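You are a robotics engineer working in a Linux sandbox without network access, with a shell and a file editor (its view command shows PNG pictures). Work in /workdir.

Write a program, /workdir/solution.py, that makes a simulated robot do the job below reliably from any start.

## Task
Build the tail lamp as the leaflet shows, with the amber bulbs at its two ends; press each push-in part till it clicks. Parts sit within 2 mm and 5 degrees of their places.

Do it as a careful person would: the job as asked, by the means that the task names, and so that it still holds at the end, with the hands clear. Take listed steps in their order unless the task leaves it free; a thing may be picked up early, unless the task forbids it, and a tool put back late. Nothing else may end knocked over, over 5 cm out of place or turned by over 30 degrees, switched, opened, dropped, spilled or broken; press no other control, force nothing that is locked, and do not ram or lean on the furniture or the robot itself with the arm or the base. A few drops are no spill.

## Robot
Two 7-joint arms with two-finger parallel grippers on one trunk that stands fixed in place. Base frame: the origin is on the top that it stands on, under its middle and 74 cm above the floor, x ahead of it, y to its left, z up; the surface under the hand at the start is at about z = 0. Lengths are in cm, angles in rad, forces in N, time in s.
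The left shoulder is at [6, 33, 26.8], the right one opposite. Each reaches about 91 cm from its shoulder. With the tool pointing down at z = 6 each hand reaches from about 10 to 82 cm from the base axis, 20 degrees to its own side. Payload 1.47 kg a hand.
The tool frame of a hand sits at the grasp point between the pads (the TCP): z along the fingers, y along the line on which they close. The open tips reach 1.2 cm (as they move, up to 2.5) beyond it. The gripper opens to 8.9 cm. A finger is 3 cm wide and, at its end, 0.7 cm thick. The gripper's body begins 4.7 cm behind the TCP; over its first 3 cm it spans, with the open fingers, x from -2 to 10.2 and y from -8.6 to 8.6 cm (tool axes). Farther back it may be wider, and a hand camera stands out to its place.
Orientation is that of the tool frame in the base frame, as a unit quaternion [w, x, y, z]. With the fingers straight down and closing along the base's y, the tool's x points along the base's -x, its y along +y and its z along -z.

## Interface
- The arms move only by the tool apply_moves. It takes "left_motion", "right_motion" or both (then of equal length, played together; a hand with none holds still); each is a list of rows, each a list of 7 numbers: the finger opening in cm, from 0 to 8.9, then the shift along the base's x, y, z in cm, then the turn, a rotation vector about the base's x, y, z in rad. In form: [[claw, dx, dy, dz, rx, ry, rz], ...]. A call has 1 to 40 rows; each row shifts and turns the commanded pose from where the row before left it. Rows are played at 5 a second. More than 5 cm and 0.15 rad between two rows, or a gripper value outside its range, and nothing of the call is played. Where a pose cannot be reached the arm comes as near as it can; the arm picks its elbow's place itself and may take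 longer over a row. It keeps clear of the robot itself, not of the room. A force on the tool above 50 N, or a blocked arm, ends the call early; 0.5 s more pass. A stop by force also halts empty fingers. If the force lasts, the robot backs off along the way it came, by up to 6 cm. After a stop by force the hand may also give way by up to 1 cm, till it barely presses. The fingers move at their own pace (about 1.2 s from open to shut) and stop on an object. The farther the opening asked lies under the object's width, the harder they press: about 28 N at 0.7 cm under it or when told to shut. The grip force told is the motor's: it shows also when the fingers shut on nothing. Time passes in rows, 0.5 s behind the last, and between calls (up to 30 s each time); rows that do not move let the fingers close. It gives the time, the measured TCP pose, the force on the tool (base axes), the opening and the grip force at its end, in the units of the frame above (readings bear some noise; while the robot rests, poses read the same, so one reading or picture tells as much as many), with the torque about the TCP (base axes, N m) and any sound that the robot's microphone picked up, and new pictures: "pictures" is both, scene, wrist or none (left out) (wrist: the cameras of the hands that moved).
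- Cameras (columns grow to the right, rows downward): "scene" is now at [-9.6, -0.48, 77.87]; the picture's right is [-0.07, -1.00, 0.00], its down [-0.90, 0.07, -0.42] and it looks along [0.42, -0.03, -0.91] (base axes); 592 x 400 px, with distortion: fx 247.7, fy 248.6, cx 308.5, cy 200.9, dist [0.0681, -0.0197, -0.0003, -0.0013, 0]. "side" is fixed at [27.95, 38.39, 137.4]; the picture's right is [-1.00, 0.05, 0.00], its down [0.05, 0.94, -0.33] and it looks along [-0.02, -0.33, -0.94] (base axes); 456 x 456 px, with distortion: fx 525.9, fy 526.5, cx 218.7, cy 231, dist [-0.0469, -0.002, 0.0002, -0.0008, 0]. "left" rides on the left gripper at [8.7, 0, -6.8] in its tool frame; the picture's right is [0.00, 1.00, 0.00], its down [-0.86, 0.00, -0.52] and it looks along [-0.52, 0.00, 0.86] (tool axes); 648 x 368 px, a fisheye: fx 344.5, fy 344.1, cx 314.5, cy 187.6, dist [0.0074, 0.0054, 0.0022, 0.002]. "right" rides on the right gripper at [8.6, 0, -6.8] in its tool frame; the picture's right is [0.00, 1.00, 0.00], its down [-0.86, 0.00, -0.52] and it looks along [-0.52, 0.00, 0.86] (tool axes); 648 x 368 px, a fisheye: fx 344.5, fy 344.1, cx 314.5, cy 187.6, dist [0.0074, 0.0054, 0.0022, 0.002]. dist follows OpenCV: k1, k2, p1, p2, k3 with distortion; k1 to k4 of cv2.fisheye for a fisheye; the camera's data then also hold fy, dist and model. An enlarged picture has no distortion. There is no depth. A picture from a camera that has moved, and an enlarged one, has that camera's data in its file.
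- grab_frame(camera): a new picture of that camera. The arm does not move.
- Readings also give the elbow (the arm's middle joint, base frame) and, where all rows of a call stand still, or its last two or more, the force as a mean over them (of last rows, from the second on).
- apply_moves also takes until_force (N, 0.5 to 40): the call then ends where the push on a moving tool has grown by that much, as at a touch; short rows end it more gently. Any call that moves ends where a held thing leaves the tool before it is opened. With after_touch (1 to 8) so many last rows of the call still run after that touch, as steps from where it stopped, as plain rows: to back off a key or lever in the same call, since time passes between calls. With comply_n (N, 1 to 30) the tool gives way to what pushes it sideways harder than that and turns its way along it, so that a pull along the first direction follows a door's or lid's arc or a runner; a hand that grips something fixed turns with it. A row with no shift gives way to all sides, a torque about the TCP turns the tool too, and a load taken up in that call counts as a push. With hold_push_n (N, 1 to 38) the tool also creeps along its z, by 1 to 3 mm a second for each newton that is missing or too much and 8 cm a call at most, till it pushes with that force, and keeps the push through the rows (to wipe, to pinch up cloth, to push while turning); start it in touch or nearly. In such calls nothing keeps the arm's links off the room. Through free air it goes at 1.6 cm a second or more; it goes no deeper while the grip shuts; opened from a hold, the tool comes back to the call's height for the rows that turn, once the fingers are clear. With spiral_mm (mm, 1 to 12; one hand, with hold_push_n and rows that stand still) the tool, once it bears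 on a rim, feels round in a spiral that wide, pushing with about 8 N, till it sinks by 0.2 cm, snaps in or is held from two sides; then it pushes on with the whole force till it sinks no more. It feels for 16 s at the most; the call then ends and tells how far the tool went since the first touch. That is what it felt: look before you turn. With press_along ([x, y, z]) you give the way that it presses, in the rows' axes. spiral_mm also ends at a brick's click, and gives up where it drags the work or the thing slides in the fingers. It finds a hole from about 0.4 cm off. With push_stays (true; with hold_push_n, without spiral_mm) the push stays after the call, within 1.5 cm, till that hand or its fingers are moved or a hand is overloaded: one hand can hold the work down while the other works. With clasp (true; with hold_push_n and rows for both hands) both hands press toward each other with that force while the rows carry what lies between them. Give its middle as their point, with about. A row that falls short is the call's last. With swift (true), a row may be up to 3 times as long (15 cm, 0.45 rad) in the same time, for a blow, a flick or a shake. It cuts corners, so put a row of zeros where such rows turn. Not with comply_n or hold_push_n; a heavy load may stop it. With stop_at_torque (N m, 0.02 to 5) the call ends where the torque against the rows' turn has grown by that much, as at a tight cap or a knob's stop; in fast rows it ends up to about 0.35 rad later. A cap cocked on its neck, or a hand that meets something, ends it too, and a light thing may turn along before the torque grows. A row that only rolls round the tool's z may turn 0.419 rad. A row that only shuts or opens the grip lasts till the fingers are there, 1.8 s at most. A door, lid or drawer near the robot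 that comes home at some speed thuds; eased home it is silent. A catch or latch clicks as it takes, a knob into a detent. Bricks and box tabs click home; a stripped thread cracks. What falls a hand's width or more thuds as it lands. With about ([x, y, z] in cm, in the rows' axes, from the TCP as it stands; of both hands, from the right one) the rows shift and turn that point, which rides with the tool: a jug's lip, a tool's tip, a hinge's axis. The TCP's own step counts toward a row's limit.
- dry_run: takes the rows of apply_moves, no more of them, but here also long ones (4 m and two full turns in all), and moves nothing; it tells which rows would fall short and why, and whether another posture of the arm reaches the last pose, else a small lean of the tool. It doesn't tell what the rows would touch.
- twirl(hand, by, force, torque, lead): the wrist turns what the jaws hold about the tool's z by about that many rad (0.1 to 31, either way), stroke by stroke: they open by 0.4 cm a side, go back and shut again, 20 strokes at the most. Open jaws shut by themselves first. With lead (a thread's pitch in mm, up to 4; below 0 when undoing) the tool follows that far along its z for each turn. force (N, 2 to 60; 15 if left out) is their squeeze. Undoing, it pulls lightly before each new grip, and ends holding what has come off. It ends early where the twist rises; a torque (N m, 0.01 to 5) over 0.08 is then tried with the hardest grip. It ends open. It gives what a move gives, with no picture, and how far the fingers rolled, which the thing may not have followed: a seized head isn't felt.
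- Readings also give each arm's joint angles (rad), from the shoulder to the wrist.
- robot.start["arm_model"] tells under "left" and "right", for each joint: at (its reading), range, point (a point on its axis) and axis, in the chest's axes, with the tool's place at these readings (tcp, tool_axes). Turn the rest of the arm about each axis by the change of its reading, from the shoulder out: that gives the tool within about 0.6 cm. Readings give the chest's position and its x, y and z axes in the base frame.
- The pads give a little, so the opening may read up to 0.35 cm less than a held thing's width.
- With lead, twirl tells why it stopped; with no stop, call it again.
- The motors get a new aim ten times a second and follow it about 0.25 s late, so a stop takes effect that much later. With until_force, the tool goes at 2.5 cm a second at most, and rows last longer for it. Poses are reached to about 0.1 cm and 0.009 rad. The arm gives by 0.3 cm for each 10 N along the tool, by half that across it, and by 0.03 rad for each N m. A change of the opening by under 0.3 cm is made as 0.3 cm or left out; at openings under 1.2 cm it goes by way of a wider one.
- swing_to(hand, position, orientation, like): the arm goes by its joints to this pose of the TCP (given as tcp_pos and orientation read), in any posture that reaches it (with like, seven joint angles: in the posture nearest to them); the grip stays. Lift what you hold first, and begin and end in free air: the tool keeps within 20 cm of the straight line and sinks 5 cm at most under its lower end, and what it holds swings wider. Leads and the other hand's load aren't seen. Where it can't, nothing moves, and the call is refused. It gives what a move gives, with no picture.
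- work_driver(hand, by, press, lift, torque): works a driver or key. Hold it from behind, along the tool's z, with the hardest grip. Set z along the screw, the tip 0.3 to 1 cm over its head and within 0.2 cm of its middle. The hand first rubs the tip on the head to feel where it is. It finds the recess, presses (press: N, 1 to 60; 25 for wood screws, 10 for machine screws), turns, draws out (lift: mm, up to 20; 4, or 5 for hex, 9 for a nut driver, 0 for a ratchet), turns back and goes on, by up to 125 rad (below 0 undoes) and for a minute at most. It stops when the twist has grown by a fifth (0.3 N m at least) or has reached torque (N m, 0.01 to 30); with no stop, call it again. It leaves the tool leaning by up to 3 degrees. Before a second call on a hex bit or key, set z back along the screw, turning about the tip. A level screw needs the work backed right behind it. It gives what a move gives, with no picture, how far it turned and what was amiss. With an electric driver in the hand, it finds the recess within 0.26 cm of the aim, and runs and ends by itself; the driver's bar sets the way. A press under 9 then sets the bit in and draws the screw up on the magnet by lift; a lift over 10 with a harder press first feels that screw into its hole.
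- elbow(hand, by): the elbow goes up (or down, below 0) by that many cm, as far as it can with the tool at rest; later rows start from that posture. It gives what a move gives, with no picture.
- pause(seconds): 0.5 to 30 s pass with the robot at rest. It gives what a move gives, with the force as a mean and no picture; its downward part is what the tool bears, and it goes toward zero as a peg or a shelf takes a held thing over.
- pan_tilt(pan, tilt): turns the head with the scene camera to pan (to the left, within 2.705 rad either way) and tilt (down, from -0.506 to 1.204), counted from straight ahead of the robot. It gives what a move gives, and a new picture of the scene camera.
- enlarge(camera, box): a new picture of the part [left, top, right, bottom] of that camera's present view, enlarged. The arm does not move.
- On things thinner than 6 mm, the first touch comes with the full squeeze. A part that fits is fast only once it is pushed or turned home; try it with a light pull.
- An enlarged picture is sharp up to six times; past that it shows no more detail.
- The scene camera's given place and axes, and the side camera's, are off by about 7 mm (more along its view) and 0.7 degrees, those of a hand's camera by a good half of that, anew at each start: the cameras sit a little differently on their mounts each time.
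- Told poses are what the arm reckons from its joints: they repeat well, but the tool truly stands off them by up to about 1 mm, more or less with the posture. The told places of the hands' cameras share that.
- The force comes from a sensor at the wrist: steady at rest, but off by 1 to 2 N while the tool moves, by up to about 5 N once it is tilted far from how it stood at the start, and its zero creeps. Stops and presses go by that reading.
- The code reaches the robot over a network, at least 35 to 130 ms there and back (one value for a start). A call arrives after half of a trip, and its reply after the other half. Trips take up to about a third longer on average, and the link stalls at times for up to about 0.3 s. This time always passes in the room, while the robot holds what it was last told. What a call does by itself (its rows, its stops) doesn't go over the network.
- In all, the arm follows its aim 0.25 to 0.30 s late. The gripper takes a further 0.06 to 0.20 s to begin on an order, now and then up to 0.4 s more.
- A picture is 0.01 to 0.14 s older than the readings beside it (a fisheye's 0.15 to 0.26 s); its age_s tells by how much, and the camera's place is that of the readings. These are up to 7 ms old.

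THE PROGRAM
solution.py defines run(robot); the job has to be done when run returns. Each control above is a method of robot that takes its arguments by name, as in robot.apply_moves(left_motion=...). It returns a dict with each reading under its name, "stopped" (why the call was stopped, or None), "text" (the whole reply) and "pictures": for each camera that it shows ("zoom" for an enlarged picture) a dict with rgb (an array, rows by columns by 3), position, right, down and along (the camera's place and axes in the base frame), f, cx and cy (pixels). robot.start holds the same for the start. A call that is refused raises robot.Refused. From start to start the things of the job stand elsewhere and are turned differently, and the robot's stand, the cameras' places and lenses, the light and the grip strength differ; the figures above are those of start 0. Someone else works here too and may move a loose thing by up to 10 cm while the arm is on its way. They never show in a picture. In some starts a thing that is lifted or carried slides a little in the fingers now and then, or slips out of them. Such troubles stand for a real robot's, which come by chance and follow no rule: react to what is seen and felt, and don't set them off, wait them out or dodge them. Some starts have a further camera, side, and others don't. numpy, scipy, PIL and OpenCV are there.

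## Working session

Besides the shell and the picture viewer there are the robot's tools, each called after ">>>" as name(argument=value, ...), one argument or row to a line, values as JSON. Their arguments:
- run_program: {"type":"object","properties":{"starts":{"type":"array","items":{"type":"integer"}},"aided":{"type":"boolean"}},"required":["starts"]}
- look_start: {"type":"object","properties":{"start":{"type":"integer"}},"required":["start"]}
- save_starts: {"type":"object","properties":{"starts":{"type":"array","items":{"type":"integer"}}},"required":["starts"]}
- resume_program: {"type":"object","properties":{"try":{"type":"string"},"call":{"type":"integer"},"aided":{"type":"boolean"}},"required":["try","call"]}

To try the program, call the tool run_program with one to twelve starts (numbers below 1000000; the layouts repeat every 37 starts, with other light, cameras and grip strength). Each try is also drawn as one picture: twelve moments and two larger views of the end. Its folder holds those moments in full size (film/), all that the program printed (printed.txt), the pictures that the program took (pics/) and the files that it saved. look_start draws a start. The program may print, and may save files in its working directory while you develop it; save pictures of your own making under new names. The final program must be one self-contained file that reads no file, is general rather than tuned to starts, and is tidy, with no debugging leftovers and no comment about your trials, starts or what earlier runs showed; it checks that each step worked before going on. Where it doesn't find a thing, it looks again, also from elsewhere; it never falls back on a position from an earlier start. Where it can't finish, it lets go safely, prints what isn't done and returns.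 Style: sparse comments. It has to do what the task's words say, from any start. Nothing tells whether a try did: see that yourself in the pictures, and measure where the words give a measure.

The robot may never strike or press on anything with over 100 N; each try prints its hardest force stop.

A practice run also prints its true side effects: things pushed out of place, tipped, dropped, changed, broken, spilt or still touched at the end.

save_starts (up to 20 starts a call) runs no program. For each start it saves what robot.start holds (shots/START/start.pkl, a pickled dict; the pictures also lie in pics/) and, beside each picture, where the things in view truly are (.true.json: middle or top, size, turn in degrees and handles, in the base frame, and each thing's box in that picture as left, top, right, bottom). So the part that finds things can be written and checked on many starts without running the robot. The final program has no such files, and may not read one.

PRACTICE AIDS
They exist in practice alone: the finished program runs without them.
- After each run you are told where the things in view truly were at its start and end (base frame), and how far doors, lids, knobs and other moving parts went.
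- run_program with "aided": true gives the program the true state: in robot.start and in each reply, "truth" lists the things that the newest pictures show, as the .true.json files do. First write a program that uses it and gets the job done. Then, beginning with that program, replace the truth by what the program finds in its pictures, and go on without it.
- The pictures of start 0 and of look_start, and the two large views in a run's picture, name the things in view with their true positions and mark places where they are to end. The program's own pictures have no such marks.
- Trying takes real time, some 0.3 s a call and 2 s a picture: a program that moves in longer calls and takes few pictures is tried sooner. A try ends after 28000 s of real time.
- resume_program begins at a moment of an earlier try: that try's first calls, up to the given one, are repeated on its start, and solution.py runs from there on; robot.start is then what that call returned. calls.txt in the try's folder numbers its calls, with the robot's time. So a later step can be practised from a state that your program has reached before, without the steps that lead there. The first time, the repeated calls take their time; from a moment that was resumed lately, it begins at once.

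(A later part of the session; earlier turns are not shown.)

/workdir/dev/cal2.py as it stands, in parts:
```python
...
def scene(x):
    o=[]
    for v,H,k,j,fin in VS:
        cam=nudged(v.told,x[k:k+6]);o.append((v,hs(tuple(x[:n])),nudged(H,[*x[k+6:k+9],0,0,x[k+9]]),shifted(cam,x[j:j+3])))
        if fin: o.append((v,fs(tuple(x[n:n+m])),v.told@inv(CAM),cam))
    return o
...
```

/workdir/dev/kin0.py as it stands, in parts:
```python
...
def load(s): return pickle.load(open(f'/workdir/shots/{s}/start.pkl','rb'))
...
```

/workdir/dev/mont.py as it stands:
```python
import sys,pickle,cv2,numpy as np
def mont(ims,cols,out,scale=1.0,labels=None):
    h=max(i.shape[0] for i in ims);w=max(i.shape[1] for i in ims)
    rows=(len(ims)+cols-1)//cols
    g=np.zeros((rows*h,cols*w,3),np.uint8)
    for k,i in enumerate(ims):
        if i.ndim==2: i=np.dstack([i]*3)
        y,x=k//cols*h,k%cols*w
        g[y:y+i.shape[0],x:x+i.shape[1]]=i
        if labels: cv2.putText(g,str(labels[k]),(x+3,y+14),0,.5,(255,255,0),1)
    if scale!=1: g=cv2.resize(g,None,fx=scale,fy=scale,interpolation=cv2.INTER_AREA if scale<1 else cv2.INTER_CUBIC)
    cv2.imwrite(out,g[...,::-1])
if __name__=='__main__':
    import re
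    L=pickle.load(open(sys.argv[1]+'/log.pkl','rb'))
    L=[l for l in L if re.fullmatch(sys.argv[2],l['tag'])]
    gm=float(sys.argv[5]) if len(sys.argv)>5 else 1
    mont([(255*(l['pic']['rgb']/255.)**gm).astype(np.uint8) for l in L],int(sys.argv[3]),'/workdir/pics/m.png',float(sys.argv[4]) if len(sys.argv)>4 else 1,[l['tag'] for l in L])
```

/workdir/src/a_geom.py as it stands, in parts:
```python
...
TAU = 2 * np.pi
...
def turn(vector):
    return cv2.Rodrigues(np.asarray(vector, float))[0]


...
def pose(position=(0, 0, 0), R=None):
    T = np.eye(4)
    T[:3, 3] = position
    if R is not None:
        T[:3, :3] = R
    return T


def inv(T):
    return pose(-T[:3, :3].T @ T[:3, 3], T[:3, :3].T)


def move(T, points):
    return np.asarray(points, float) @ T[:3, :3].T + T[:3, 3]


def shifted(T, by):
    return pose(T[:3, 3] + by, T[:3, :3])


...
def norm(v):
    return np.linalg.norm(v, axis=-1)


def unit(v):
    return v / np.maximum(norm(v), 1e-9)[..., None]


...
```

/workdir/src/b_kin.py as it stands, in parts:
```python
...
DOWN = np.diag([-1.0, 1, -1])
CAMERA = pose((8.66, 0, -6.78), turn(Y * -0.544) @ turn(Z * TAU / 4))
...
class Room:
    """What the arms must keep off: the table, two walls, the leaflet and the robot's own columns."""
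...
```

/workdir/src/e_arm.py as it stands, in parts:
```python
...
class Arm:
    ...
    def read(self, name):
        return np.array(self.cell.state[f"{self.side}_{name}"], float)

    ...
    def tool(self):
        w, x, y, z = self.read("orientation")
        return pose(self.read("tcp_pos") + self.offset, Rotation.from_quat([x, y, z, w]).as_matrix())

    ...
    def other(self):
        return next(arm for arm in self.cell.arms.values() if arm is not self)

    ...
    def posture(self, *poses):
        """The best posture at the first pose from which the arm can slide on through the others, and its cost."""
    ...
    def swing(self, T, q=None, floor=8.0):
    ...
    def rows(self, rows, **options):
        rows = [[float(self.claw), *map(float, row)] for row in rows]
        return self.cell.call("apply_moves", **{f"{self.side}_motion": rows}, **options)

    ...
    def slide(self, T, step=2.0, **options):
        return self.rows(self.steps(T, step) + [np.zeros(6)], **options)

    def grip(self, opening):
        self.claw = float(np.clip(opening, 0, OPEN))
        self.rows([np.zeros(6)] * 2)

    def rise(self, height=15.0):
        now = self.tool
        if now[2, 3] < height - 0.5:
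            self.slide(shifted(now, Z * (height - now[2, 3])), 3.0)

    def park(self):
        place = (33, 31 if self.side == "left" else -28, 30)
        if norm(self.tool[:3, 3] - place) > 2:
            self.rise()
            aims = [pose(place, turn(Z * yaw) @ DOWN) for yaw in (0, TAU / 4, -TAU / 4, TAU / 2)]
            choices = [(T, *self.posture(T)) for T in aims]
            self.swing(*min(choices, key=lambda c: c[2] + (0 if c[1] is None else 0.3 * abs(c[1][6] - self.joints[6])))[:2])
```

View /workdir/pics/m.png

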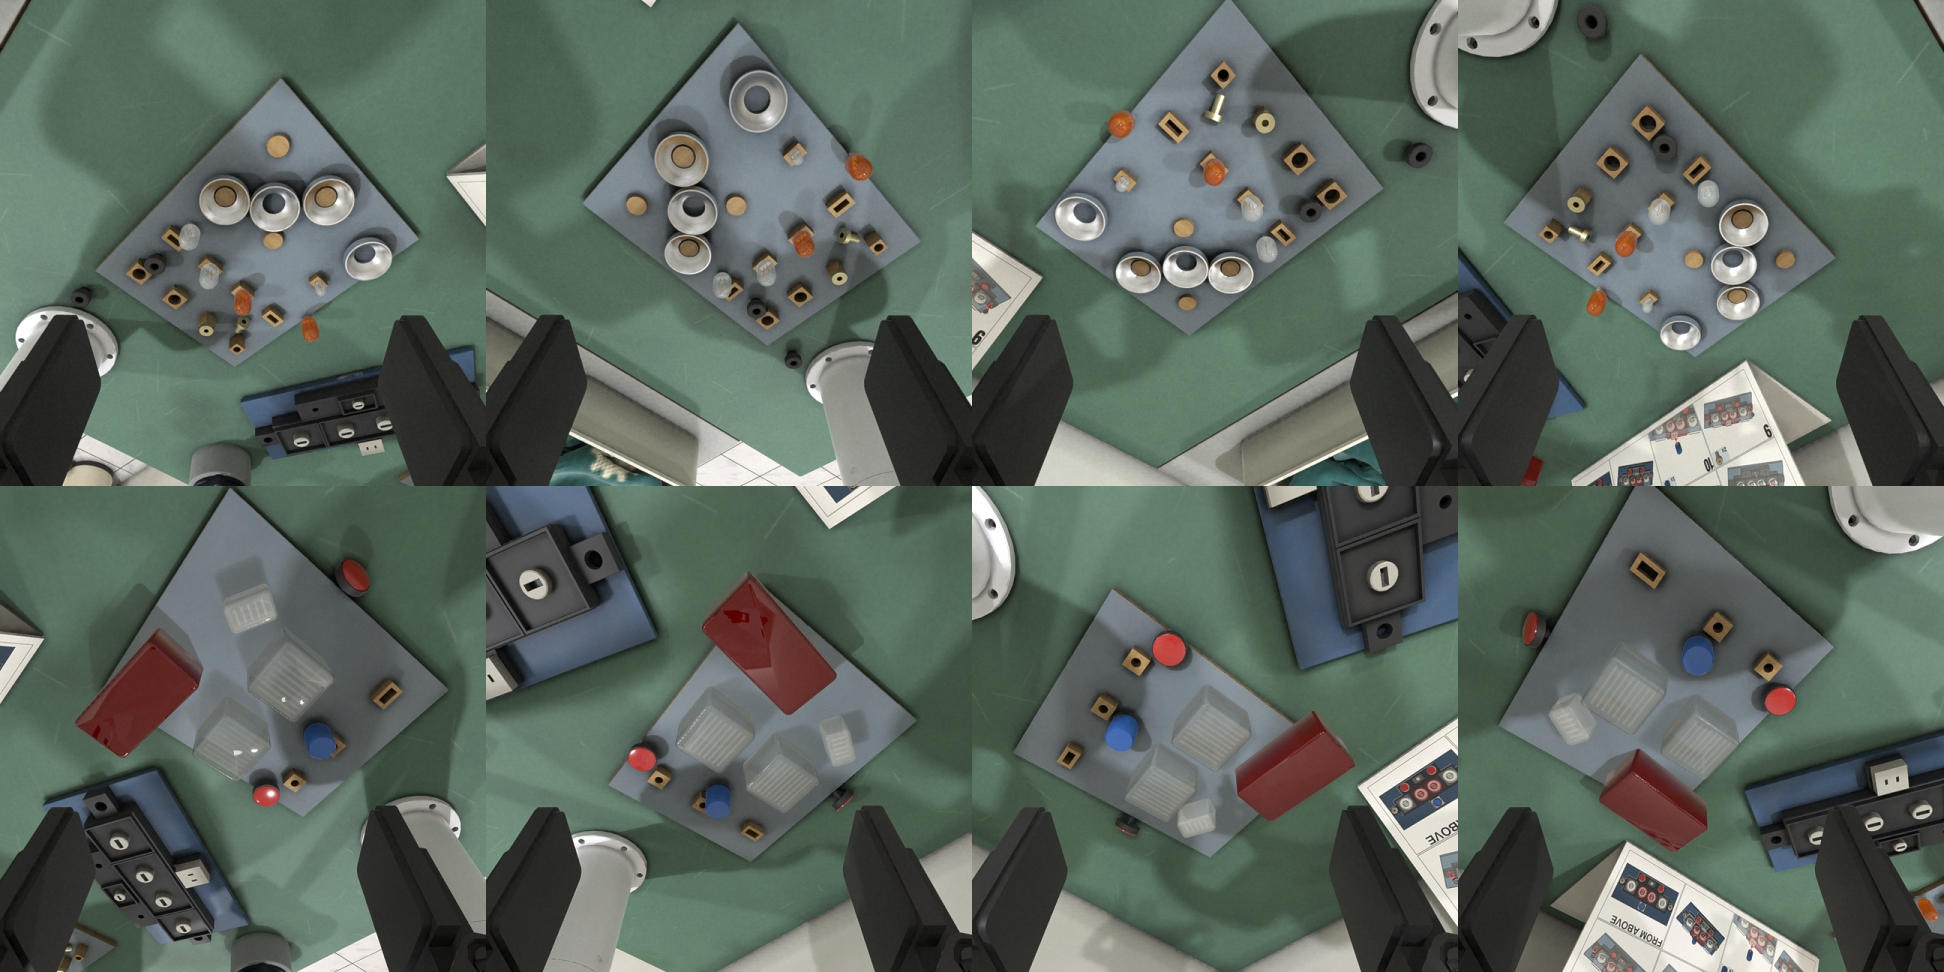

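View /workdir/start0/pics/000_scene.png

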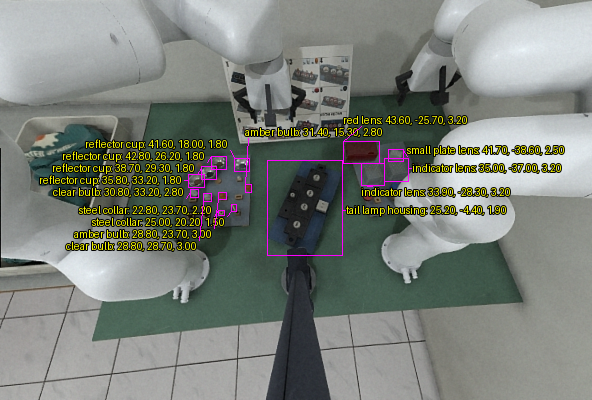

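```bash
cd /workdir; cat truthsum.py; python3 - <<'E'
import json,glob
f=glob.glob('shots/9/pics/*scene.true.json') or glob.glob('shots/9/*.true.json')
print(f)
t=json.load(open(f[0]))
print(json.dumps(t if isinstance(t,list) else t)[:1500])
E
cat runs/007_start0/calls.txt | head -20
```

```text
import json,glob,sys,collections
D=collections.defaultdict(list)
for s in sorted(int(x.split('/')[-1]) for x in glob.glob('shots/*')):
    seen={}
    for f in glob.glob(f'shots/{s}/pics/*.true.json'):
        for t in json.load(open(f))['things']:
            seen[(t['name'],tuple(t['centre']))]=t
    for t in seen.values(): D[t['name']].append((s,t))
for n,l in D.items():
    print('==',n,len(l),set(tuple(t['size']) for s,t in l), set(k for s,t in l for k in t))
    c=collections.Counter((t['tilt'],tuple(t['foot_top_z'])) for s,t in l)
    print('   ',sorted(c.items()))
    xs=[t['centre'][0] for s,t in l];ys=[t['centre'][1] for s,t in l]
    print('    x',min(xs),max(xs),'y',min(ys),max(ys))
print([(s,t['centre'][:2],t['yaw']) for s,t in D['tail lamp housing']])
['shots/9/pics/000_scene.true.json']
{"time_s": 0.0, "things": [{"name": "tail lamp housing", "centre": [34.5, 4.0, 1.9], "size": [32.0, 15.6, 3.8], "yaw": -89.0, "tilt": 0, "foot_top_z": [0.0, 3.8], "box": [258, 175, 355, 223]}, {"name": "reflector cup", "centre": [45.8, 26.1, 1.8], "size": [4.8, 4.8, 1.8], "yaw": 52.0, "tilt": 0, "foot_top_z": [0.9, 2.7], "box": [243, 157, 257, 170]}, {"name": "reflector cup", "centre": [43.8, 33.4, 1.8], "size": [4.8, 4.8, 1.8], "yaw": 3.0, "tilt": 0, "foot_top_z": [0.9, 2.7], "box": [221, 160, 235, 172]}, {"name": "reflector cup", "centre": [34.9, 48.3, 1.4], "size": [4.8, 4.8, 1.8], "yaw": 163.0, "tilt": 22, "foot_top_z": [-0.6, 3.4], "box": [171, 176, 185, 190]}, {"name": "reflector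 cup", "centre": [35.8, 36.2, 1.8], "size": [4.8, 4.8, 1.8], "yaw": -90.0, "tilt": 0, "foot_top_z": [0.9, 2.7], "box": [207, 177, 222, 190]}, {"name": "steel collar", "centre": [19.9, 24.7, 1.0], "size": [1.6, 1.6, 2.2], "yaw": 7.0, "tilt": 43, "foot_top_z": [-0.4, 2.4], "box": [234, 228, 242, 234]}, {"name": "steel collar", "centre": [33.8, 31.5, 2.0], "size": [1.6, 1.6, 2.2], "yaw": 19.0, "tilt": 0, "foot_top_z": [0.9, 3.1], "box": [224, 186, 229, 193]}, {"name": "amber bulb", "centre": [26.6, 34.1, 2.8], "size": [2.0, 2.0, 3.7], "yaw": -174.0, "tilt": 0, "foot_top_z": [0.9, 4.6], "box": [208, 203, 217, 212]}, {"name": "clear bulb", "centre": [32.5, 42.4, 2.8], "size": [2.0, 2.0, 3.7], "yaw": 147.0, "tilt": 0, "foot_top_z": [0.9, 4.6], "box": [189, 185, 197, 194]}, {"name": "clear bulb", "cent
1 0.1 s enlarge
2 1.5 s swing_to
3 3.9 s swing_to
4 3.9 s enlarge
5 6.4 s swing_to
6 7.5 s pause
7 7.5 s enlarge
8 11.4 s swing_to
9 12.5 s pause
10 12.6 s enlarge
11 16.0 s swing_to
12 17.1 s pause
13 17.2 s enlarge
14 19.6 s swing_to
15 20.7 s pause
16 20.8 s enlarge
17 23.0 s swing_to
18 24.1 s pause
19 24.2 s enlarge
20 26.7 s swing_to
```

```bash
cd /workdir; python3 - <<'E'
import json,glob
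for s in range(20):
    seen={}
    for f in glob.glob(f'shots/{s}/pics/*.true.json'):
        for t in json.load(open(f))['things']: seen[(t['name'],tuple(t['centre']))]=t
    L=list(seen.values())
    print(s,len(L),'H',L[0]['centre'][:2],L[0]['yaw'],[(t['name'].replace(' ','')[:9],t['tilt']) for t in L if t['tilt']>0])
E
```

```text
0 16 H [25.2, -4.4] 155.0 [('steelcoll', 76)]
1 16 H [25.4, -5.7] 33.0 [('reflector', 26), ('reflector', 26), ('steelcoll', 76), ('amberbulb', 90), ('indicator', 9)]
2 16 H [35.5, -0.9] 78.0 [('reflector', 19), ('reflector', 22), ('smallplat', 18)]
3 16 H [40.5, -6.0] -82.0 [('reflector', 19), ('reflector', 25), ('amberbulb', 90), ('redlens', 8)]
4 16 H [33.5, -4.1] 178.0 [('reflector', 28), ('steelcoll', 43), ('amberbulb', 90)]
5 16 H [32.0, 5.7] 27.0 [('amberbulb', 90), ('indicator', 9)]
6 16 H [30.7, 8.4] 9.0 [('reflector', 25), ('amberbulb', 90)]
7 16 H [25.9, 1.3] 161.0 [('reflector', 26), ('steelcoll', 76), ('smallplat', 90)]
8 16 H [36.8, 4.1] -89.0 [('reflector', 29), ('reflector', 23), ('redlens', 8), ('indicator', 10)]
9 16 H [34.5, 4.0] -89.0 [('reflector', 22), ('steelcoll', 43), ('redlens', 16)]
10 16 H [29.5, -4.9] -177.0 [('reflector', 27), ('reflector', 26), ('amberbulb', 90), ('smallplat', 90), ('redlens', 9), ('smallplat', 90)]
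11 16 H [32.3, 4.3] -93.0 [('reflector', 22), ('clearbulb', 90), ('redlens', 8)]
12 16 H [32.6, 0.2] -83.0 [('smallplat', 18)]
13 16 H [32.6, 7.4] 90.0 [('reflector', 22), ('reflector', 26), ('redlens', 7), ('indicator', 12), ('indicator', 10), ('smallplat', 90)]
14 16 H [35.4, -9.3] -88.0 [('reflector', 28), ('amberbulb', 90)]
15 16 H [31.2, 7.6] -1.0 [('reflector', 28), ('reflector', 24), ('steelcoll', 76), ('redlens', 9)]
16 16 H [24.6, 3.6] 146.0 [('reflector', 28), ('amberbulb', 90), ('indicator', 13)]
17 16 H [35.0, 7.1] 174.0 [('reflector', 22), ('steelcoll', 76), ('clearbulb', 90), ('indicator', 11)]
18 16 H [35.5, 2.2] -88.0 [('redlens', 9), ('smallplat', 90)]
19 16 H [33.9, 0.7] 162.0 [('reflector', 25), ('reflector', 25), ('steelcoll', 75)]
```

```bash
cd /workdir; cat > dev/cell0.py <<'E'
import pickle,sys
np.set_printoptions(precision=2,suppress=True,linewidth=170)
WIDE=[130.5,0,498.5,368]
class Cell:
    def __init__(s,robot):
        s.robot=robot;s.state=robot.start;s.room=Room();s.random=np.random.default_rng(0);s.arms={k:Arm(s,k) for k in('left','right')};s.log=[];s.n=0;s.k=0
    def call(s,name,**k):
        s.k+=1;s.last=getattr(s.robot,name)(**k);s.state={**s.state,**s.last};return s.state
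    def snap(s,cam,tag,box):
        p=s.call('enlarge',camera=cam,box=[float(b) for b in box])['pictures']['zoom'];s.n+=1
        s.log.append(dict(tag=tag,cam=cam,n=s.k,pic={k:v for k,v in p.items() if k!='rgb'},state={k:v for k,v in s.state.items() if k not in('pictures','arm_model','text')}))
    def zoom(s,a,tag,P,r):
        c=move(inv(a.tool@CAMERA),P);th=np.arctan2(norm(c[:2]),c[2]);u=np.array([314.5,187.6])+344.5*th*unit(c[:2]);h=min(184,max(31,344.5*r/norm(c)))
        u=np.clip(u,h,np.array([648,368])-h);s.snap(a.side,tag,[*(u-h),*(u+h)])
    def say(s,a,tag):
        ex={k:v for k,v in s.last.items() if not k.startswith(('left_','right_','chest','head')) and k not in('pictures','text','truth','clock') and v is not None}
        print(s.k,tag,a.tool[:3,3],'F',a.read('force'),'w',a.width,a.read('grip_force'),ex,flush=True)
def tip(w): return 5.91+5.5*np.sqrt(1-((w/2-.9)/5.5)**2)+6.1-15
E
cat > dev/e5.py <<'E'
def run(robot):
    c=Cell(robot);sys.stdout=open('out.txt','w');c.room.leaflet=(52,-25,35)
    try:
        for a in sorted(c.arms.values(),key=lambda a:-a.sign*a.tool[1,3]): a.park()
        import json,glob
        seen={}
        for f in glob.glob('/workdir/shots/12/pics/*.true.json'):
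            for t in json.load(open(f))['things']: seen[(t['name'],tuple(t['centre']))]=t
        L=list(seen.values());H=pose([*L[0]['centre'][:2],0],turn(Z*np.radians(L[0]['yaw'])))
        for t in L: print(t['name'],t['centre'],t['yaw'])
        def part(name,k): return [t for t in L if t['name']==name][k]
        jobs=[('reflector cup',0,(-9.36,0,2.8),4.8,.9,None),('reflector cup',1,(2.77,0,2.8),4.8,.9,None),('amber bulb',0,(-9.36,0,2.85),2.0,1.5,'any'),('clear bulb',0,(2.77,0,2.85),2.0,1.5,'any'),
              ('small plate bulb',0,(0,-5.34,2.9),1.1,.9,'any'),('indicator lens',0,(-9.36,0,2.8),5.8,2.2,0),('red lens',0,(0,0,2.8),5.8,2.2,0),('steel collar',0,(14.4,0,.6),1.6,.45,None)]
        first=True
        for name,k,at,w,deep,mode in jobs[:7]:
            t=part(name,k);a=c.arms['left' if t['centre'][1]>0 else 'right'];hgt=t['size'][2]
            if a.other.tool[1,3]*a.sign>-20: a.other.park()
            P=pose([*t['centre'][:2],t['foot_top_z'][0]],turn(Z*np.radians(t['yaw'])));G=H@pose(at)
            best=None
            for yaw in (np.arange(24)*TAU/24 if mode!=0 else np.arange(4)*TAU/4 if name[0]=='i' else (0,np.pi)):
                g=pose((0,0,hgt-deep+tip(w)),turn(Z*yaw)@DOWN);T=P@g
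                pts=move(T,[(x,y*(w/2+.8),0) for x in(-1.5,0,1.5) for y in(-1,1)])
                gap=min(norm(pts[:,:2]-o['centre'][:2]).min()-max(o['size'][:2])*.6 for o in L[1:] if o is not t)
                for flip in((0,np.pi) if mode is not None else (-yaw,np.pi-yaw)):
                    U=G@pose(R=turn(Z*flip))@g;q,cost=a.posture(shifted(T,Z*8),T);q2,c2=a.posture(shifted(U,Z*8),U)
                    sc=cost+c2-5*min(gap,1)
                    if best is None or sc<best[0]: best=(sc,T,U,q,q2,gap)
            _,T,U,q,q2,gap=best;L.remove(t);print('==',name,gap)
            a.grip(w+1.2);a.swing(shifted(T,Z*8),q);a.slide(T,until_force=6);c.say(a,'down');c.zoom(a,name+' pre',T[:3,3]-Z*2,4)
            a.grip(w-.7);c.say(a,'grip');a.slide(shifted(T,Z*8));c.say(a,'lift');c.zoom(a,name+' held',a.tool[:3,3]-Z*2,4)
            a.swing(shifted(U,Z*8),q2);a.slide(shifted(U,Z*2.2));c.call('pause',seconds=.5);c.say(a,'hover');c.zoom(a,name+' hover',a.tool[:3,3]-Z*3,4.5);print('goal',U[:3,3])
            a.rows([[0,0,-.1,0,0,0]]*30,until_force=3);c.say(a,'touch')
            if first: print(c.last['text']);first=False
            for F in(5,10,15,20):
                a.rows([np.zeros(6)]*6,hold_push_n=F);c.say(a,f'push{F}')
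                if 'click' in c.last['text'] : print(c.last['text'][:60], [l for l in c.last['text'].split('\n') if 'click' in l]);break
                if name[0:3]=='ref' and F>5: break
            a.grip(w+.8);c.say(a,'open');a.slide(shifted(a.tool,Z*3));c.zoom(a,name+' after',G[:3,3]+Z,4.5);a.rise(13)
    finally: pickle.dump(c.log,open('log.pkl','wb'));sys.stdout.flush()
E
cat src/a_geom.py src/b_kin.py src/e_arm.py dev/cell0.py dev/e5.py > solution.py
```

```text
(no output)
```

>>> run_program(
  starts=[12],
  aided=true,
)

```text
start 12: the program ran to its end; ended at 246 s after 141 calls; force stops 0; side effects: none; picture: runs/008_start12/film.png
truly, at the start (base frame, cm): tail lamp housing middle [32.6, 0.2, 1.9], turned -83.0 degrees; reflector cup middle [47.8, 38.2, 1.8], turned -90.0 degrees; reflector cup middle [47.8, 31.2, 1.8], turned -90.0 degrees; reflector cup middle [39.4, 41.7, 1.8], turned 86.0 degrees; reflector cup middle [47.5, 24.0, 1.8], turned 127.0 degrees; steel collar middle [37.3, 32.8, 2.0], turned 172.0 degrees; steel collar middle [37.0, 27.2, 2.0], turned 12.0 degrees; amber bulb middle [33.8, 28.7, 3.0], turned -90.0 degrees; clear bulb middle [31.8, 43.0, 1.9], turned 107.0 degrees; clear bulb middle [30.9, 34.5, 2.8], turned -103.0 degrees; amber bulb middle [25.3, 23.9, 2.8], turned 148.0 degrees; small plate bulb middle [40.8, 23.7, 2.3], turned -90.0 degrees; red lens middle [52.2, -31.3, 3.2], turned 67.0 degrees; indicator lens middle [40.2, -24.2, 3.2], turned -89.0 degrees; indicator lens middle [40.2, -39.2, 3.2], turned -139.0 degrees; small plate lens middle [51.6, -42.6, 2.2], turned 90.0 degrees
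truly, at the end (base frame, cm): tail lamp housing middle [32.6, 0.2, 1.9], turned -83.0 degrees; reflector cup middle [31.5, 9.4, 3.7], turned -98.0 degrees; reflector cup middle [47.8, 31.2, 1.8], turned -90.0 degrees; reflector cup middle [33.0, -2.5, 3.7], turned 112.0 degrees; reflector cup middle [47.5, 24.0, 1.8], turned 127.0 degrees; steel collar middle [37.3, 32.8, 2.0], turned 172.0 degrees; steel collar middle [37.0, 27.2, 2.0], turned 12.0 degrees; amber bulb middle [31.4, 9.4, 4.8], turned -83.0 degrees; clear bulb middle [32.9, -2.5, 4.8], turned 96.0 degrees; clear bulb middle [30.9, 34.5, 2.8], turned -103.0 degrees; amber bulb middle [25.3, 23.9, 2.8], turned 148.0 degrees; small plate bulb middle [27.3, -0.4, 4.1], turned 95.0 degrees; red lens middle [32.6, 0.2, 5.1], turned -83.0 degrees; indicator lens middle [31.5, 9.5, 5.2], turned -83.0 degrees; indicator lens middle [40.2, -39.2, 3.2], turned -139.0 degrees; small plate lens middle [51.6, -42.6, 2.2], turned 90.0 degrees
```

```bash
cd /workdir; tail -n +17 runs/008_start12/out.txt | cut -c1-420
```

```text
== reflector cup 2.561549818510958
5 down [47.77 38.19  4.16] F [ 0.4  0.4 -0.1] w 6.0 0.0 {"left joints allow a turn about the tool's z of": [4.712, -2.094]}
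7 grip [47.77 38.19  4.17] F [0.2 0.3 0.4] w 4.64 15.9 {"left joints allow a turn about the tool's z of": [4.712, -2.094]}
8 lift [47.86 38.2  12.11] F [ 0.1  0.1 -0.3] w 4.64 16.6 {"left joints allow a turn about the tool's z of": [4.712, -1.222]}
12 hover [31.43  9.5   8.28] F [-0.4  0.2  0.1] w 4.64 16.6 {}
goal [31.46  9.49  6.  ]
14 touch [31.47  9.44  6.06] F [-0.1 -0.1  0.3] w 4.64 16.5 {'stopped': "stopped in row 25 (left hand): the force on the tool changed by as much as was asked; the commanded pose now lies on the row's line, as far along as the tool got", "left joints allow a turn about the tool's z of": [5.585, -0.524], 'stopped in row 25 (left hand)': "the force on the tool changed by as much as was asked; the commanded pose now lies
clock: 32.2
left_tcp_pos: [31.47, 9.44, 6.06]
left_orientation: [-0.001, 0.663, 0.749, -0.002]
left_force: [-0.1, -0.1, 0.3]
left_ft_torque: [0.02, 0.0, 0.01]
left_gripper_width: 4.64
left_grip_force: 16.5
left_joint angles: [0.808, -0.073, -0.065, 2.686, -0.002, 0.529, 2.438]
left_elbow: [8.38, 30.99, 56.4]
right_tcp_pos: [32.99, -27.96, 30.01]
right_orientation: [0.001, 0.707, 0.707, -0.002]
right_force: [-0.2, 0.3, 0.2]
right_ft_torque: [-0.04, -0.04, 0.0]
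right_gripper_width: 8.88
right_grip_force: 0.2
right_joint angles: [0.243, -0.712, -0.04, 2.44, -0.03, 1.415, -1.354]
right_elbow: [-8.7, -36.79, 52.4]
left joints allow a turn about the tool's z of: [5.585, -0.524]
chest position: [-0.0, 0.0, 26.81]
chest axes: [[1.0, 0.0, 0.0], [0.0, 1.0, 0.0], [0.0, 0.0, 1.0]]
head pan, tilt: [0.087, 1.044]
stopped in row 25 (left hand): the force on the tool changed by as much as was asked; the commanded pose now lies on the row's line, as far along as the tool got
15 push5 [31.51  9.4   6.06] F [-1.   0.8  6. ] w 4.64 17.0 {"left joints allow a turn about the tool's z of": [5.411, -0.524]}
16 push10 [31.51  9.39  6.06] F [-1.3  1.4  8.7] w 4.64 16.9 {"left joints allow a turn about the tool's z of": [5.411, -0.524]}
17 open [31.5   9.4   6.06] F [0.  0.3 0.2] w 5.6 0.2 {"left joints allow a turn about the tool's z of": [5.585, -0.524]}
== reflector cup 3.2165391383955617
23 down [39.38 41.71  4.04] F [-0.2  0.4  0.2] w 6.0 0.0 {"left joints allow a turn about the tool's z of": [0.873, -5.236]}
25 grip [39.38 41.71  4.05] F [-0.2  0.4  0. ] w 4.64 16.0 {"left joints allow a turn about the tool's z of": [0.873, -5.236]}
26 lift [39.32 41.72 12.11] F [-0.2 -0.3 -0.2] w 4.64 17.0 {"left joints allow a turn about the tool's z of": [1.047, -5.934]}
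30 hover [32.94 -2.43  8.22] F [-0.3  0.2  0.1] w 4.64 16.4 {}
goal [32.94 -2.55  6.  ]
32 touch [33.   -2.51  5.97] F [0.2 0.3 0.7] w 4.64 16.5 {'stopped': "stopped in row 26 (left hand): the force on the tool changed by as much as was asked; the commanded pose now lies on the row's line, as far along as the tool got", "left joints allow a turn about the tool's z of": [3.316, -3.665], 'stopped in row 26 (left hand)': "the force on the tool changed by as much as was asked; the commanded pose now lies on
33 push5 [33.01 -2.52  5.97] F [-0.7  0.   4.2] w 4.64 16.1 {"left joints allow a turn about the tool's z of": [3.316, -3.665]}
34 push10 [33.01 -2.53  5.97] F [-3.1  2.7 11.2] w 4.64 16.7 {"left joints allow a turn about the tool's z of": [3.316, -3.665]}
35 open [32.99 -2.52  5.96] F [0.2 0.5 0. ] w 5.6 0.1 {"left joints allow a turn about the tool's z of": [3.316, -3.665]}
== amber bulb 1.3439145605433547
41 down [33.76 28.7   5.78] F [ 0.  -0.2  0.2] w 3.2 0.1 {"left joints allow a turn about the tool's z of": [3.665, -4.014]}
43 grip [33.76 28.7   5.78] F [0.1 0.3 0.2] w 1.92 21.8 {"left joints allow a turn about the tool's z of": [3.665, -4.014]}
44 lift [33.89 28.7  13.89] F [-0.3  0.2  0. ] w 1.92 20.9 {"left joints allow a turn about the tool's z of": [3.84, -3.84]}
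48 hover [31.51  9.52  9.76] F [ 0.   0.1 -0.1] w 1.92 21.6 {}
goal [31.46  9.49  7.56]
50 touch [31.48  9.45  7.72] F [-0.4  0.4  0.6] w 1.92 21.7 {'stopped': "stopped in row 23 (left hand): the force on the tool changed by as much as was asked; the commanded pose now lies on the row's line, as far along as the tool got", "left joints allow a turn about the tool's z of": [3.665, -2.443], 'stopped in row 23 (left hand)': "the force on the tool changed by as much as was asked; the commanded pose now lies
51 push5 [31.49  9.44  7.72] F [-1.8  0.   4.8] w 1.92 21.5 {"left joints allow a turn about the tool's z of": [3.665, -2.443]}
52 push10 [31.49  9.43  7.71] F [-3.5  1.1  9.9] w 1.92 21.6 {"left joints allow a turn about the tool's z of": [3.665, -2.443]}
53 push15 [31.47  9.43  7.59] F [-5.7  2.5 14.6] w 1.92 21.3 {"left joints allow a turn about the tool's z of": [3.665, -2.443], 'heard': 'snap'}
54 push20 [31.47  9.43  7.59] F [-7.2  4.3 20. ] w 1.92 21.1 {"left joints allow a turn about the tool's z of": [3.665, -2.443]}
55 open [31.45  9.44  7.58] F [-0.1 -0.3  0.1] w 2.84 0.2 {"left joints allow a turn about the tool's z of": [3.665, -2.443]}
== clear bulb 5.005964516186008
61 down [31.77 43.06  4.7 ] F [0.1 0.6 0.1] w 3.24 0.2 {"left joints allow a turn about the tool's z of": [4.189, -2.618]}
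63 grip [31.78 43.03  4.7 ] F [ 0.4  0.6 -0.1] w 1.92 21.2 {"left joints allow a turn about the tool's z of": [4.189, -2.618]}
64 lift [31.83 43.01 12.77] F [-0.1  0.  -0.4] w 1.92 21.4 {"left joints allow a turn about the tool's z of": [4.189, -3.665]}
69 hover [33.06 -2.45  9.75] F [ 0.   0.3 -0.3] w 1.92 21.0 {}
goal [32.94 -2.55  7.56]
71 touch [33.01 -2.51  7.8 ] F [-1.4  0.1  0. ] w 1.92 22.2 {'stopped': "stopped in row 22 (left hand): the force on the tool changed by as much as was asked; the commanded pose now lies on the row's line, as far along as the tool got", "left joints allow a turn about the tool's z of": [5.061, -1.745], 'stopped in row 22 (left hand)': "the force on the tool changed by as much as was asked; the commanded pose now lies
72 push5 [33.02 -2.52  7.78] F [-3.4  0.3  5. ] w 1.92 21.7 {"left joints allow a turn about the tool's z of": [5.061, -1.745]}
73 push10 [33.02 -2.54  7.77] F [-5.   2.4  9.4] w 1.92 21.6 {"left joints allow a turn about the tool's z of": [5.061, -1.745]}
74 push15 [32.94 -2.52  7.65] F [-6.6  4.  14.1] w 1.92 22.0 {"left joints allow a turn about the tool's z of": [5.061, -1.745], 'heard': 'snap'}
75 push20 [32.94 -2.53  7.65] F [-8.1  6.7 21. ] w 1.96 21.2 {"left joints allow a turn about the tool's z of": [5.061, -1.745]}
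76 open [32.93 -2.53  7.64] F [0.2 0.4 0.1] w 2.84 0.0 {"left joints allow a turn about the tool's z of": [5.061, -1.745]}
== small plate bulb 1.9893452649145305
82 down [40.8  23.68  5.  ] F [0.2 0.  0. ] w 2.32 0.1 {"left joints allow a turn about the tool's z of": [5.411, -0.698]}
84 grip [40.79 23.68  5.  ] F [0.1 0.3 0.1] w 1.12 15.1 {"left joints allow a turn about the tool's z of": [5.411, -0.698]}
85 lift [40.82 23.68 13.06] F [-0.2  0.5 -0.3] w 1.12 14.9 {"left joints allow a turn about the tool's z of": [5.585, -1.396]}
89 hover [27.24 -0.44  9.13] F [-0.1  0.4 -0.3] w 1.12 15.7 {}
goal [27.3  -0.45  6.9 ]
91 touch [27.29 -0.46  6.92] F [0.2 0.2 0.1] w 1.12 15.5 {'stopped': "stopped in row 24 (left hand): the force on the tool changed by as much as was asked; the commanded pose now lies on the row's line, as far along as the tool got", "left joints allow a turn about the tool's z of": [3.142, -2.967], 'stopped in row 24 (left hand)': "the force on the tool changed by as much as was asked; the commanded pose now lies on
92 push5 [27.3  -0.49  6.91] F [0.7 2.1 4.3] w 1.12 14.9 {"left joints allow a turn about the tool's z of": [3.142, -2.967]}
93 push10 [27.33 -0.51  6.89] F [-1.1  5.3 11.3] w 1.12 15.4 {"left joints allow a turn about the tool's z of": [3.142, -2.967]}
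94 push15 [27.34 -0.5   6.77] F [-2.2  7.3 16.7] w 1.12 27.8 {"left joints allow a turn about the tool's z of": [3.142, -2.967], 'heard': 'snap'}
95 push20 [27.35 -0.5   6.76] F [-3.5  8.9 21.4] w 1.12 27.9 {"left joints allow a turn about the tool's z of": [3.142, -2.967]}
96 open [27.35 -0.49  6.75] F [ 0.2 -0.2 -0.1] w 1.88 0.0 {"left joints allow a turn about the tool's z of": [3.142, -2.967]}
== indicator lens 3.187733121984948
104 down [ 40.26 -24.14   5.34] F [ 0.   0.1 -0.1] w 7.0 0.1 {"right joints allow a turn about the tool's z of": [1.222, -4.887]}
106 grip [ 40.25 -24.14   5.36] F [-0.2  0.2  0.2] w 5.8 27.1 {"right joints allow a turn about the tool's z of": [1.222, -4.887]}
107 lift [ 40.19 -24.18  13.31] F [-0.1  0.2  0. ] w 5.8 27.2 {"right joints allow a turn about the tool's z of": [1.396, -5.585]}
111 hover [31.52  9.48  9.43] F [-0.3  0.4 -0.3] w 5.8 27.0 {}
goal [31.46  9.49  7.23]
113 touch [31.45  9.5   7.37] F [-1.7  0.4  0.2] w 5.8 27.3 {'stopped': "stopped in row 22 (right hand): the force on the tool changed by as much as was asked; the commanded pose now lies on the row's line, as far along as the tool got", "right joints allow a turn about the tool's z of": [0.524, -6.283], 'stopped in row 22 (right hand)': "the force on the tool changed by as much as was asked; the commanded pose now l
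114 push5 [31.45  9.52  7.35] F [-2.2  0.1  3.6] w 5.8 27.1 {"right joints allow a turn about the tool's z of": [0.524, -6.283]}
115 push10 [31.45  9.54  7.35] F [-3.3 -1.9  7.9] w 5.8 27.3 {"right joints allow a turn about the tool's z of": [0.524, -6.283]}
116 push15 [31.44  9.57  7.36] F [-4.8 -4.6 14. ] w 5.8 27.4 {"right joints allow a turn about the tool's z of": [0.524, -6.283]}
117 push20 [31.45  9.58  7.35] F [-6.2 -6.6 18.6] w 5.8 27.3 {"right joints allow a turn about the tool's z of": [0.524, -6.283]}
118 open [31.44  9.55  7.37] F [-0.4  0.   0.3] w 6.6 0.1 {"right joints allow a turn about the tool's z of": [0.524, -6.283]}
== red lens 6.61759673118361
124 down [ 52.3  -31.51   5.33] F [-0.6  0.   0.1] w 7.0 0.1 {"right joints allow a turn about the tool's z of": [1.745, -5.76]}
126 grip [ 52.23 -31.44   5.33] F [-0.2  0.4  0.2] w 5.8 27.1 {"right joints allow a turn about the tool's z of": [1.745, -5.76]}
127 lift [ 52.18 -31.29  13.31] F [-0.2  0.  -0.6] w 5.8 27.3 {"right joints allow a turn about the tool's z of": [1.047, -5.061]}
131 hover [32.58  0.13  9.44] F [-0.3  0.3 -0.2] w 5.8 27.3 {}
goal [32.6   0.2   7.23]
133 touch [32.58  0.16  7.89] F [-0.3  0.2  1. ] w 5.8 27.5 {'stopped': "stopped in row 18 (right hand): the force on the tool changed by as much as was asked; the commanded pose now lies on the row's line, as far along as the tool got", "right joints allow a turn about the tool's z of": [3.84, -2.269], 'stopped in row 18 (right hand)': "the force on the tool changed by as much as was asked; the commanded pose now li
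134 push5 [32.6   0.19  7.84] F [-1.3 -0.9  5. ] w 5.8 26.6 {"right joints allow a turn about the tool's z of": [3.84, -2.967]}
135 push10 [32.62  0.21  7.8 ] F [-2.7 -1.9  9.5] w 5.8 27.2 {"right joints allow a turn about the tool's z of": [3.84, -2.967]}
136 push15 [32.58  0.31  7.5 ] F [-4.2 -0.3 13.2] w 5.8 26.8 {"right joints allow a turn about the tool's z of": [3.84, -2.967]}
137 push20 [32.56  0.32  7.18] F [-8.3 -4.1 17.6] w 5.8 27.2 {"right joints allow a turn about the tool's z of": [3.84, -2.967], 'heard': 'snap'}
138 open [32.55  0.31  7.17] F [-0.5 -0.1  0.3] w 6.6 0.1 {"right joints allow a turn about the tool's z of": [3.84, -2.967]}
```

```bash
cd /workdir
cat > dev/m2.py <<'E'
# montage from runs without rgb in the log: m2.py run regex cols scale [gamma]
import sys,re,pickle,cv2,numpy as np
sys.path.insert(0,'/workdir/dev')
from mont import mont
run='/workdir/runs/'+sys.argv[1];L=[l for l in pickle.load(open(run+'/log.pkl','rb')) if re.search(sys.argv[2],l['tag'])]
gm=float(sys.argv[5]) if len(sys.argv)>5 else 1
mont([(255*(cv2.imread(f"{run}/pics/{l['n']:03d}_zoom.png")[...,::-1]/255.)**gm).astype(np.uint8) for l in L],int(sys.argv[3]),'/workdir/pics/m.png',float(sys.argv[4]),[l['tag'] for l in L])
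E
python3 dev/m2.py 008_start12 'bulb|indic' 4 .62
```

```text
[ WARN:0@0.018] global loadsave.cpp:275 findDecoder imread_('/workdir/runs/008_start12/pics/042_zoom.png'): can't open/read file: check file path/integrity
Traceback (most recent call last):
  File "/workdir/dev/m2.py", line 7, in <module>
    mont([(255*(cv2.imread(f"{run}/pics/{l['n']:03d}_zoom.png")[...,::-1]/255.)**gm).astype(np.uint8) for l in L],int(sys.argv[3]),'/workdir/pics/m.png',float(sys.argv[4]),[l['tag'] for l in L])
                ~~~~~~~~~~~~~~~~~~~~~~~~~~~~~~~~~~~~~~~~~~~~~~~^^^^^^^^^^
TypeError: 'NoneType' object is not subscriptable
```

View /workdir/pics/m.png

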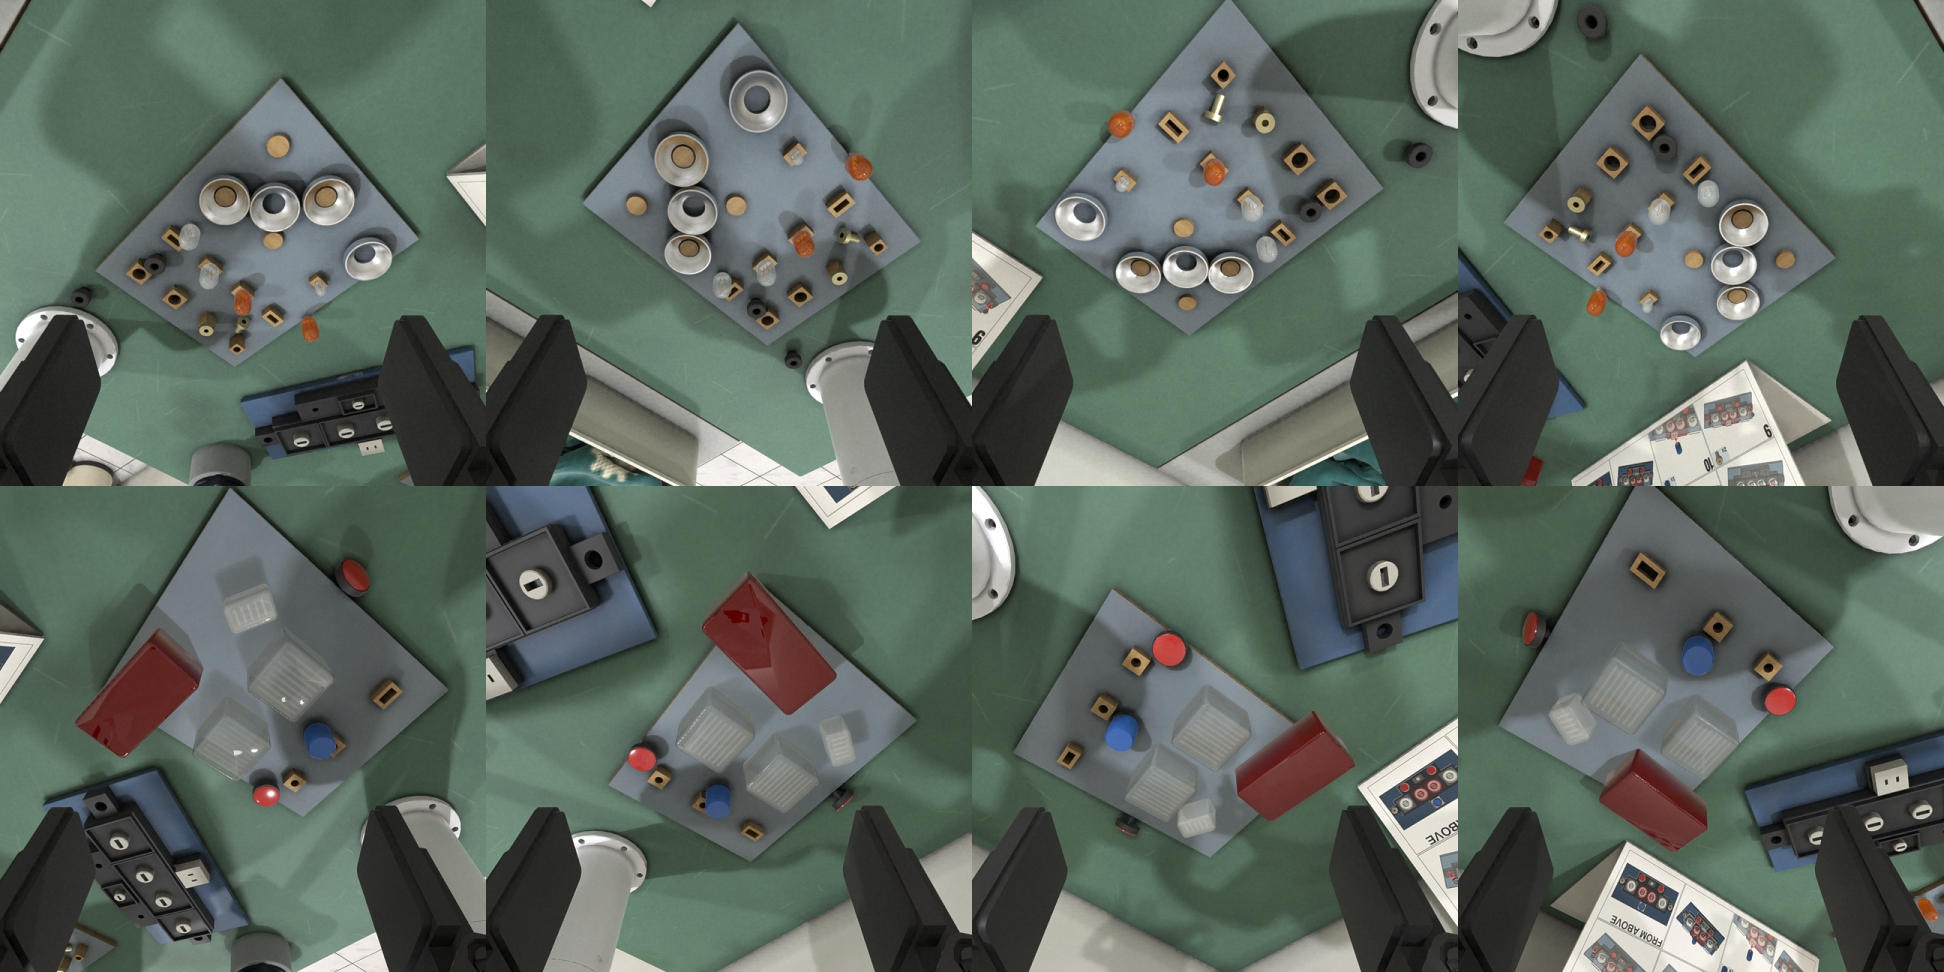

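```bash
cd /workdir; ls runs/008_start12/pics | grep -v json | tr '\n' ' '; grep enlarge runs/008_start12/calls.txt | cut -d' ' -f1 | tr '\n' ' '; du -sh runs; df -h /workdir | tail -1
```

```text
000_left.png 000_right.png 000_scene.png 000_side.png 008_zoom.png 012_zoom.png 017_zoom.png 025_zoom.png 031_zoom.png 035_zoom.png 040_zoom.png 048_zoom.png 054_zoom.png 058_zoom.png 063_zoom.png 073_zoom.png 080_zoom.png 083_zoom.png 089_zoom.png 099_zoom.png 105_zoom.png 108_zoom.png 113_zoom.png 122_zoom.png 131_zoom.png 134_zoom.png 138_zoom.png 147_zoom.png 153_zoom.png 157_zoom.png 161_zoom.png 170_zoom.png 6 9 13 19 24 27 31 37 42 45 49 57 62 65 70 78 83 86 90 98 105 108 112 120 125 128 132 140 272M	runs
/dev/vda        252G  1.7G   80G   3% /
```

```bash
cd /workdir; cat > dev/m2.py <<'E'
# montage from runs without rgb in the log: m2.py run regex cols scale [gamma]
import sys,re,pickle,cv2,glob,numpy as np
sys.path.insert(0,'/workdir/dev')
from mont import mont
def load(run):
    run='/workdir/runs/'+run;L=pickle.load(open(run+'/log.pkl','rb'));fs=sorted(glob.glob(run+'/pics/*_zoom.png'),key=lambda f:int(f.split('/')[-1].split('_')[0]))
    for l,f in zip(L,fs): l['pic']['rgb']=cv2.imread(f)[...,::-1].copy()
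    return L
if __name__=='__main__':
    L=[l for l in load(sys.argv[1]) if re.search(sys.argv[2],l['tag'])]
    gm=float(sys.argv[5]) if len(sys.argv)>5 else 1
    mont([(255*(l['pic']['rgb']/255.)**gm).astype(np.uint8) for l in L],int(sys.argv[3]),'/workdir/pics/m.png',float(sys.argv[4]),[l['tag'] for l in L])
E
python3 dev/m2.py 008_start12 'bulb|indic' 4 .62
```

```text
(no output)
```

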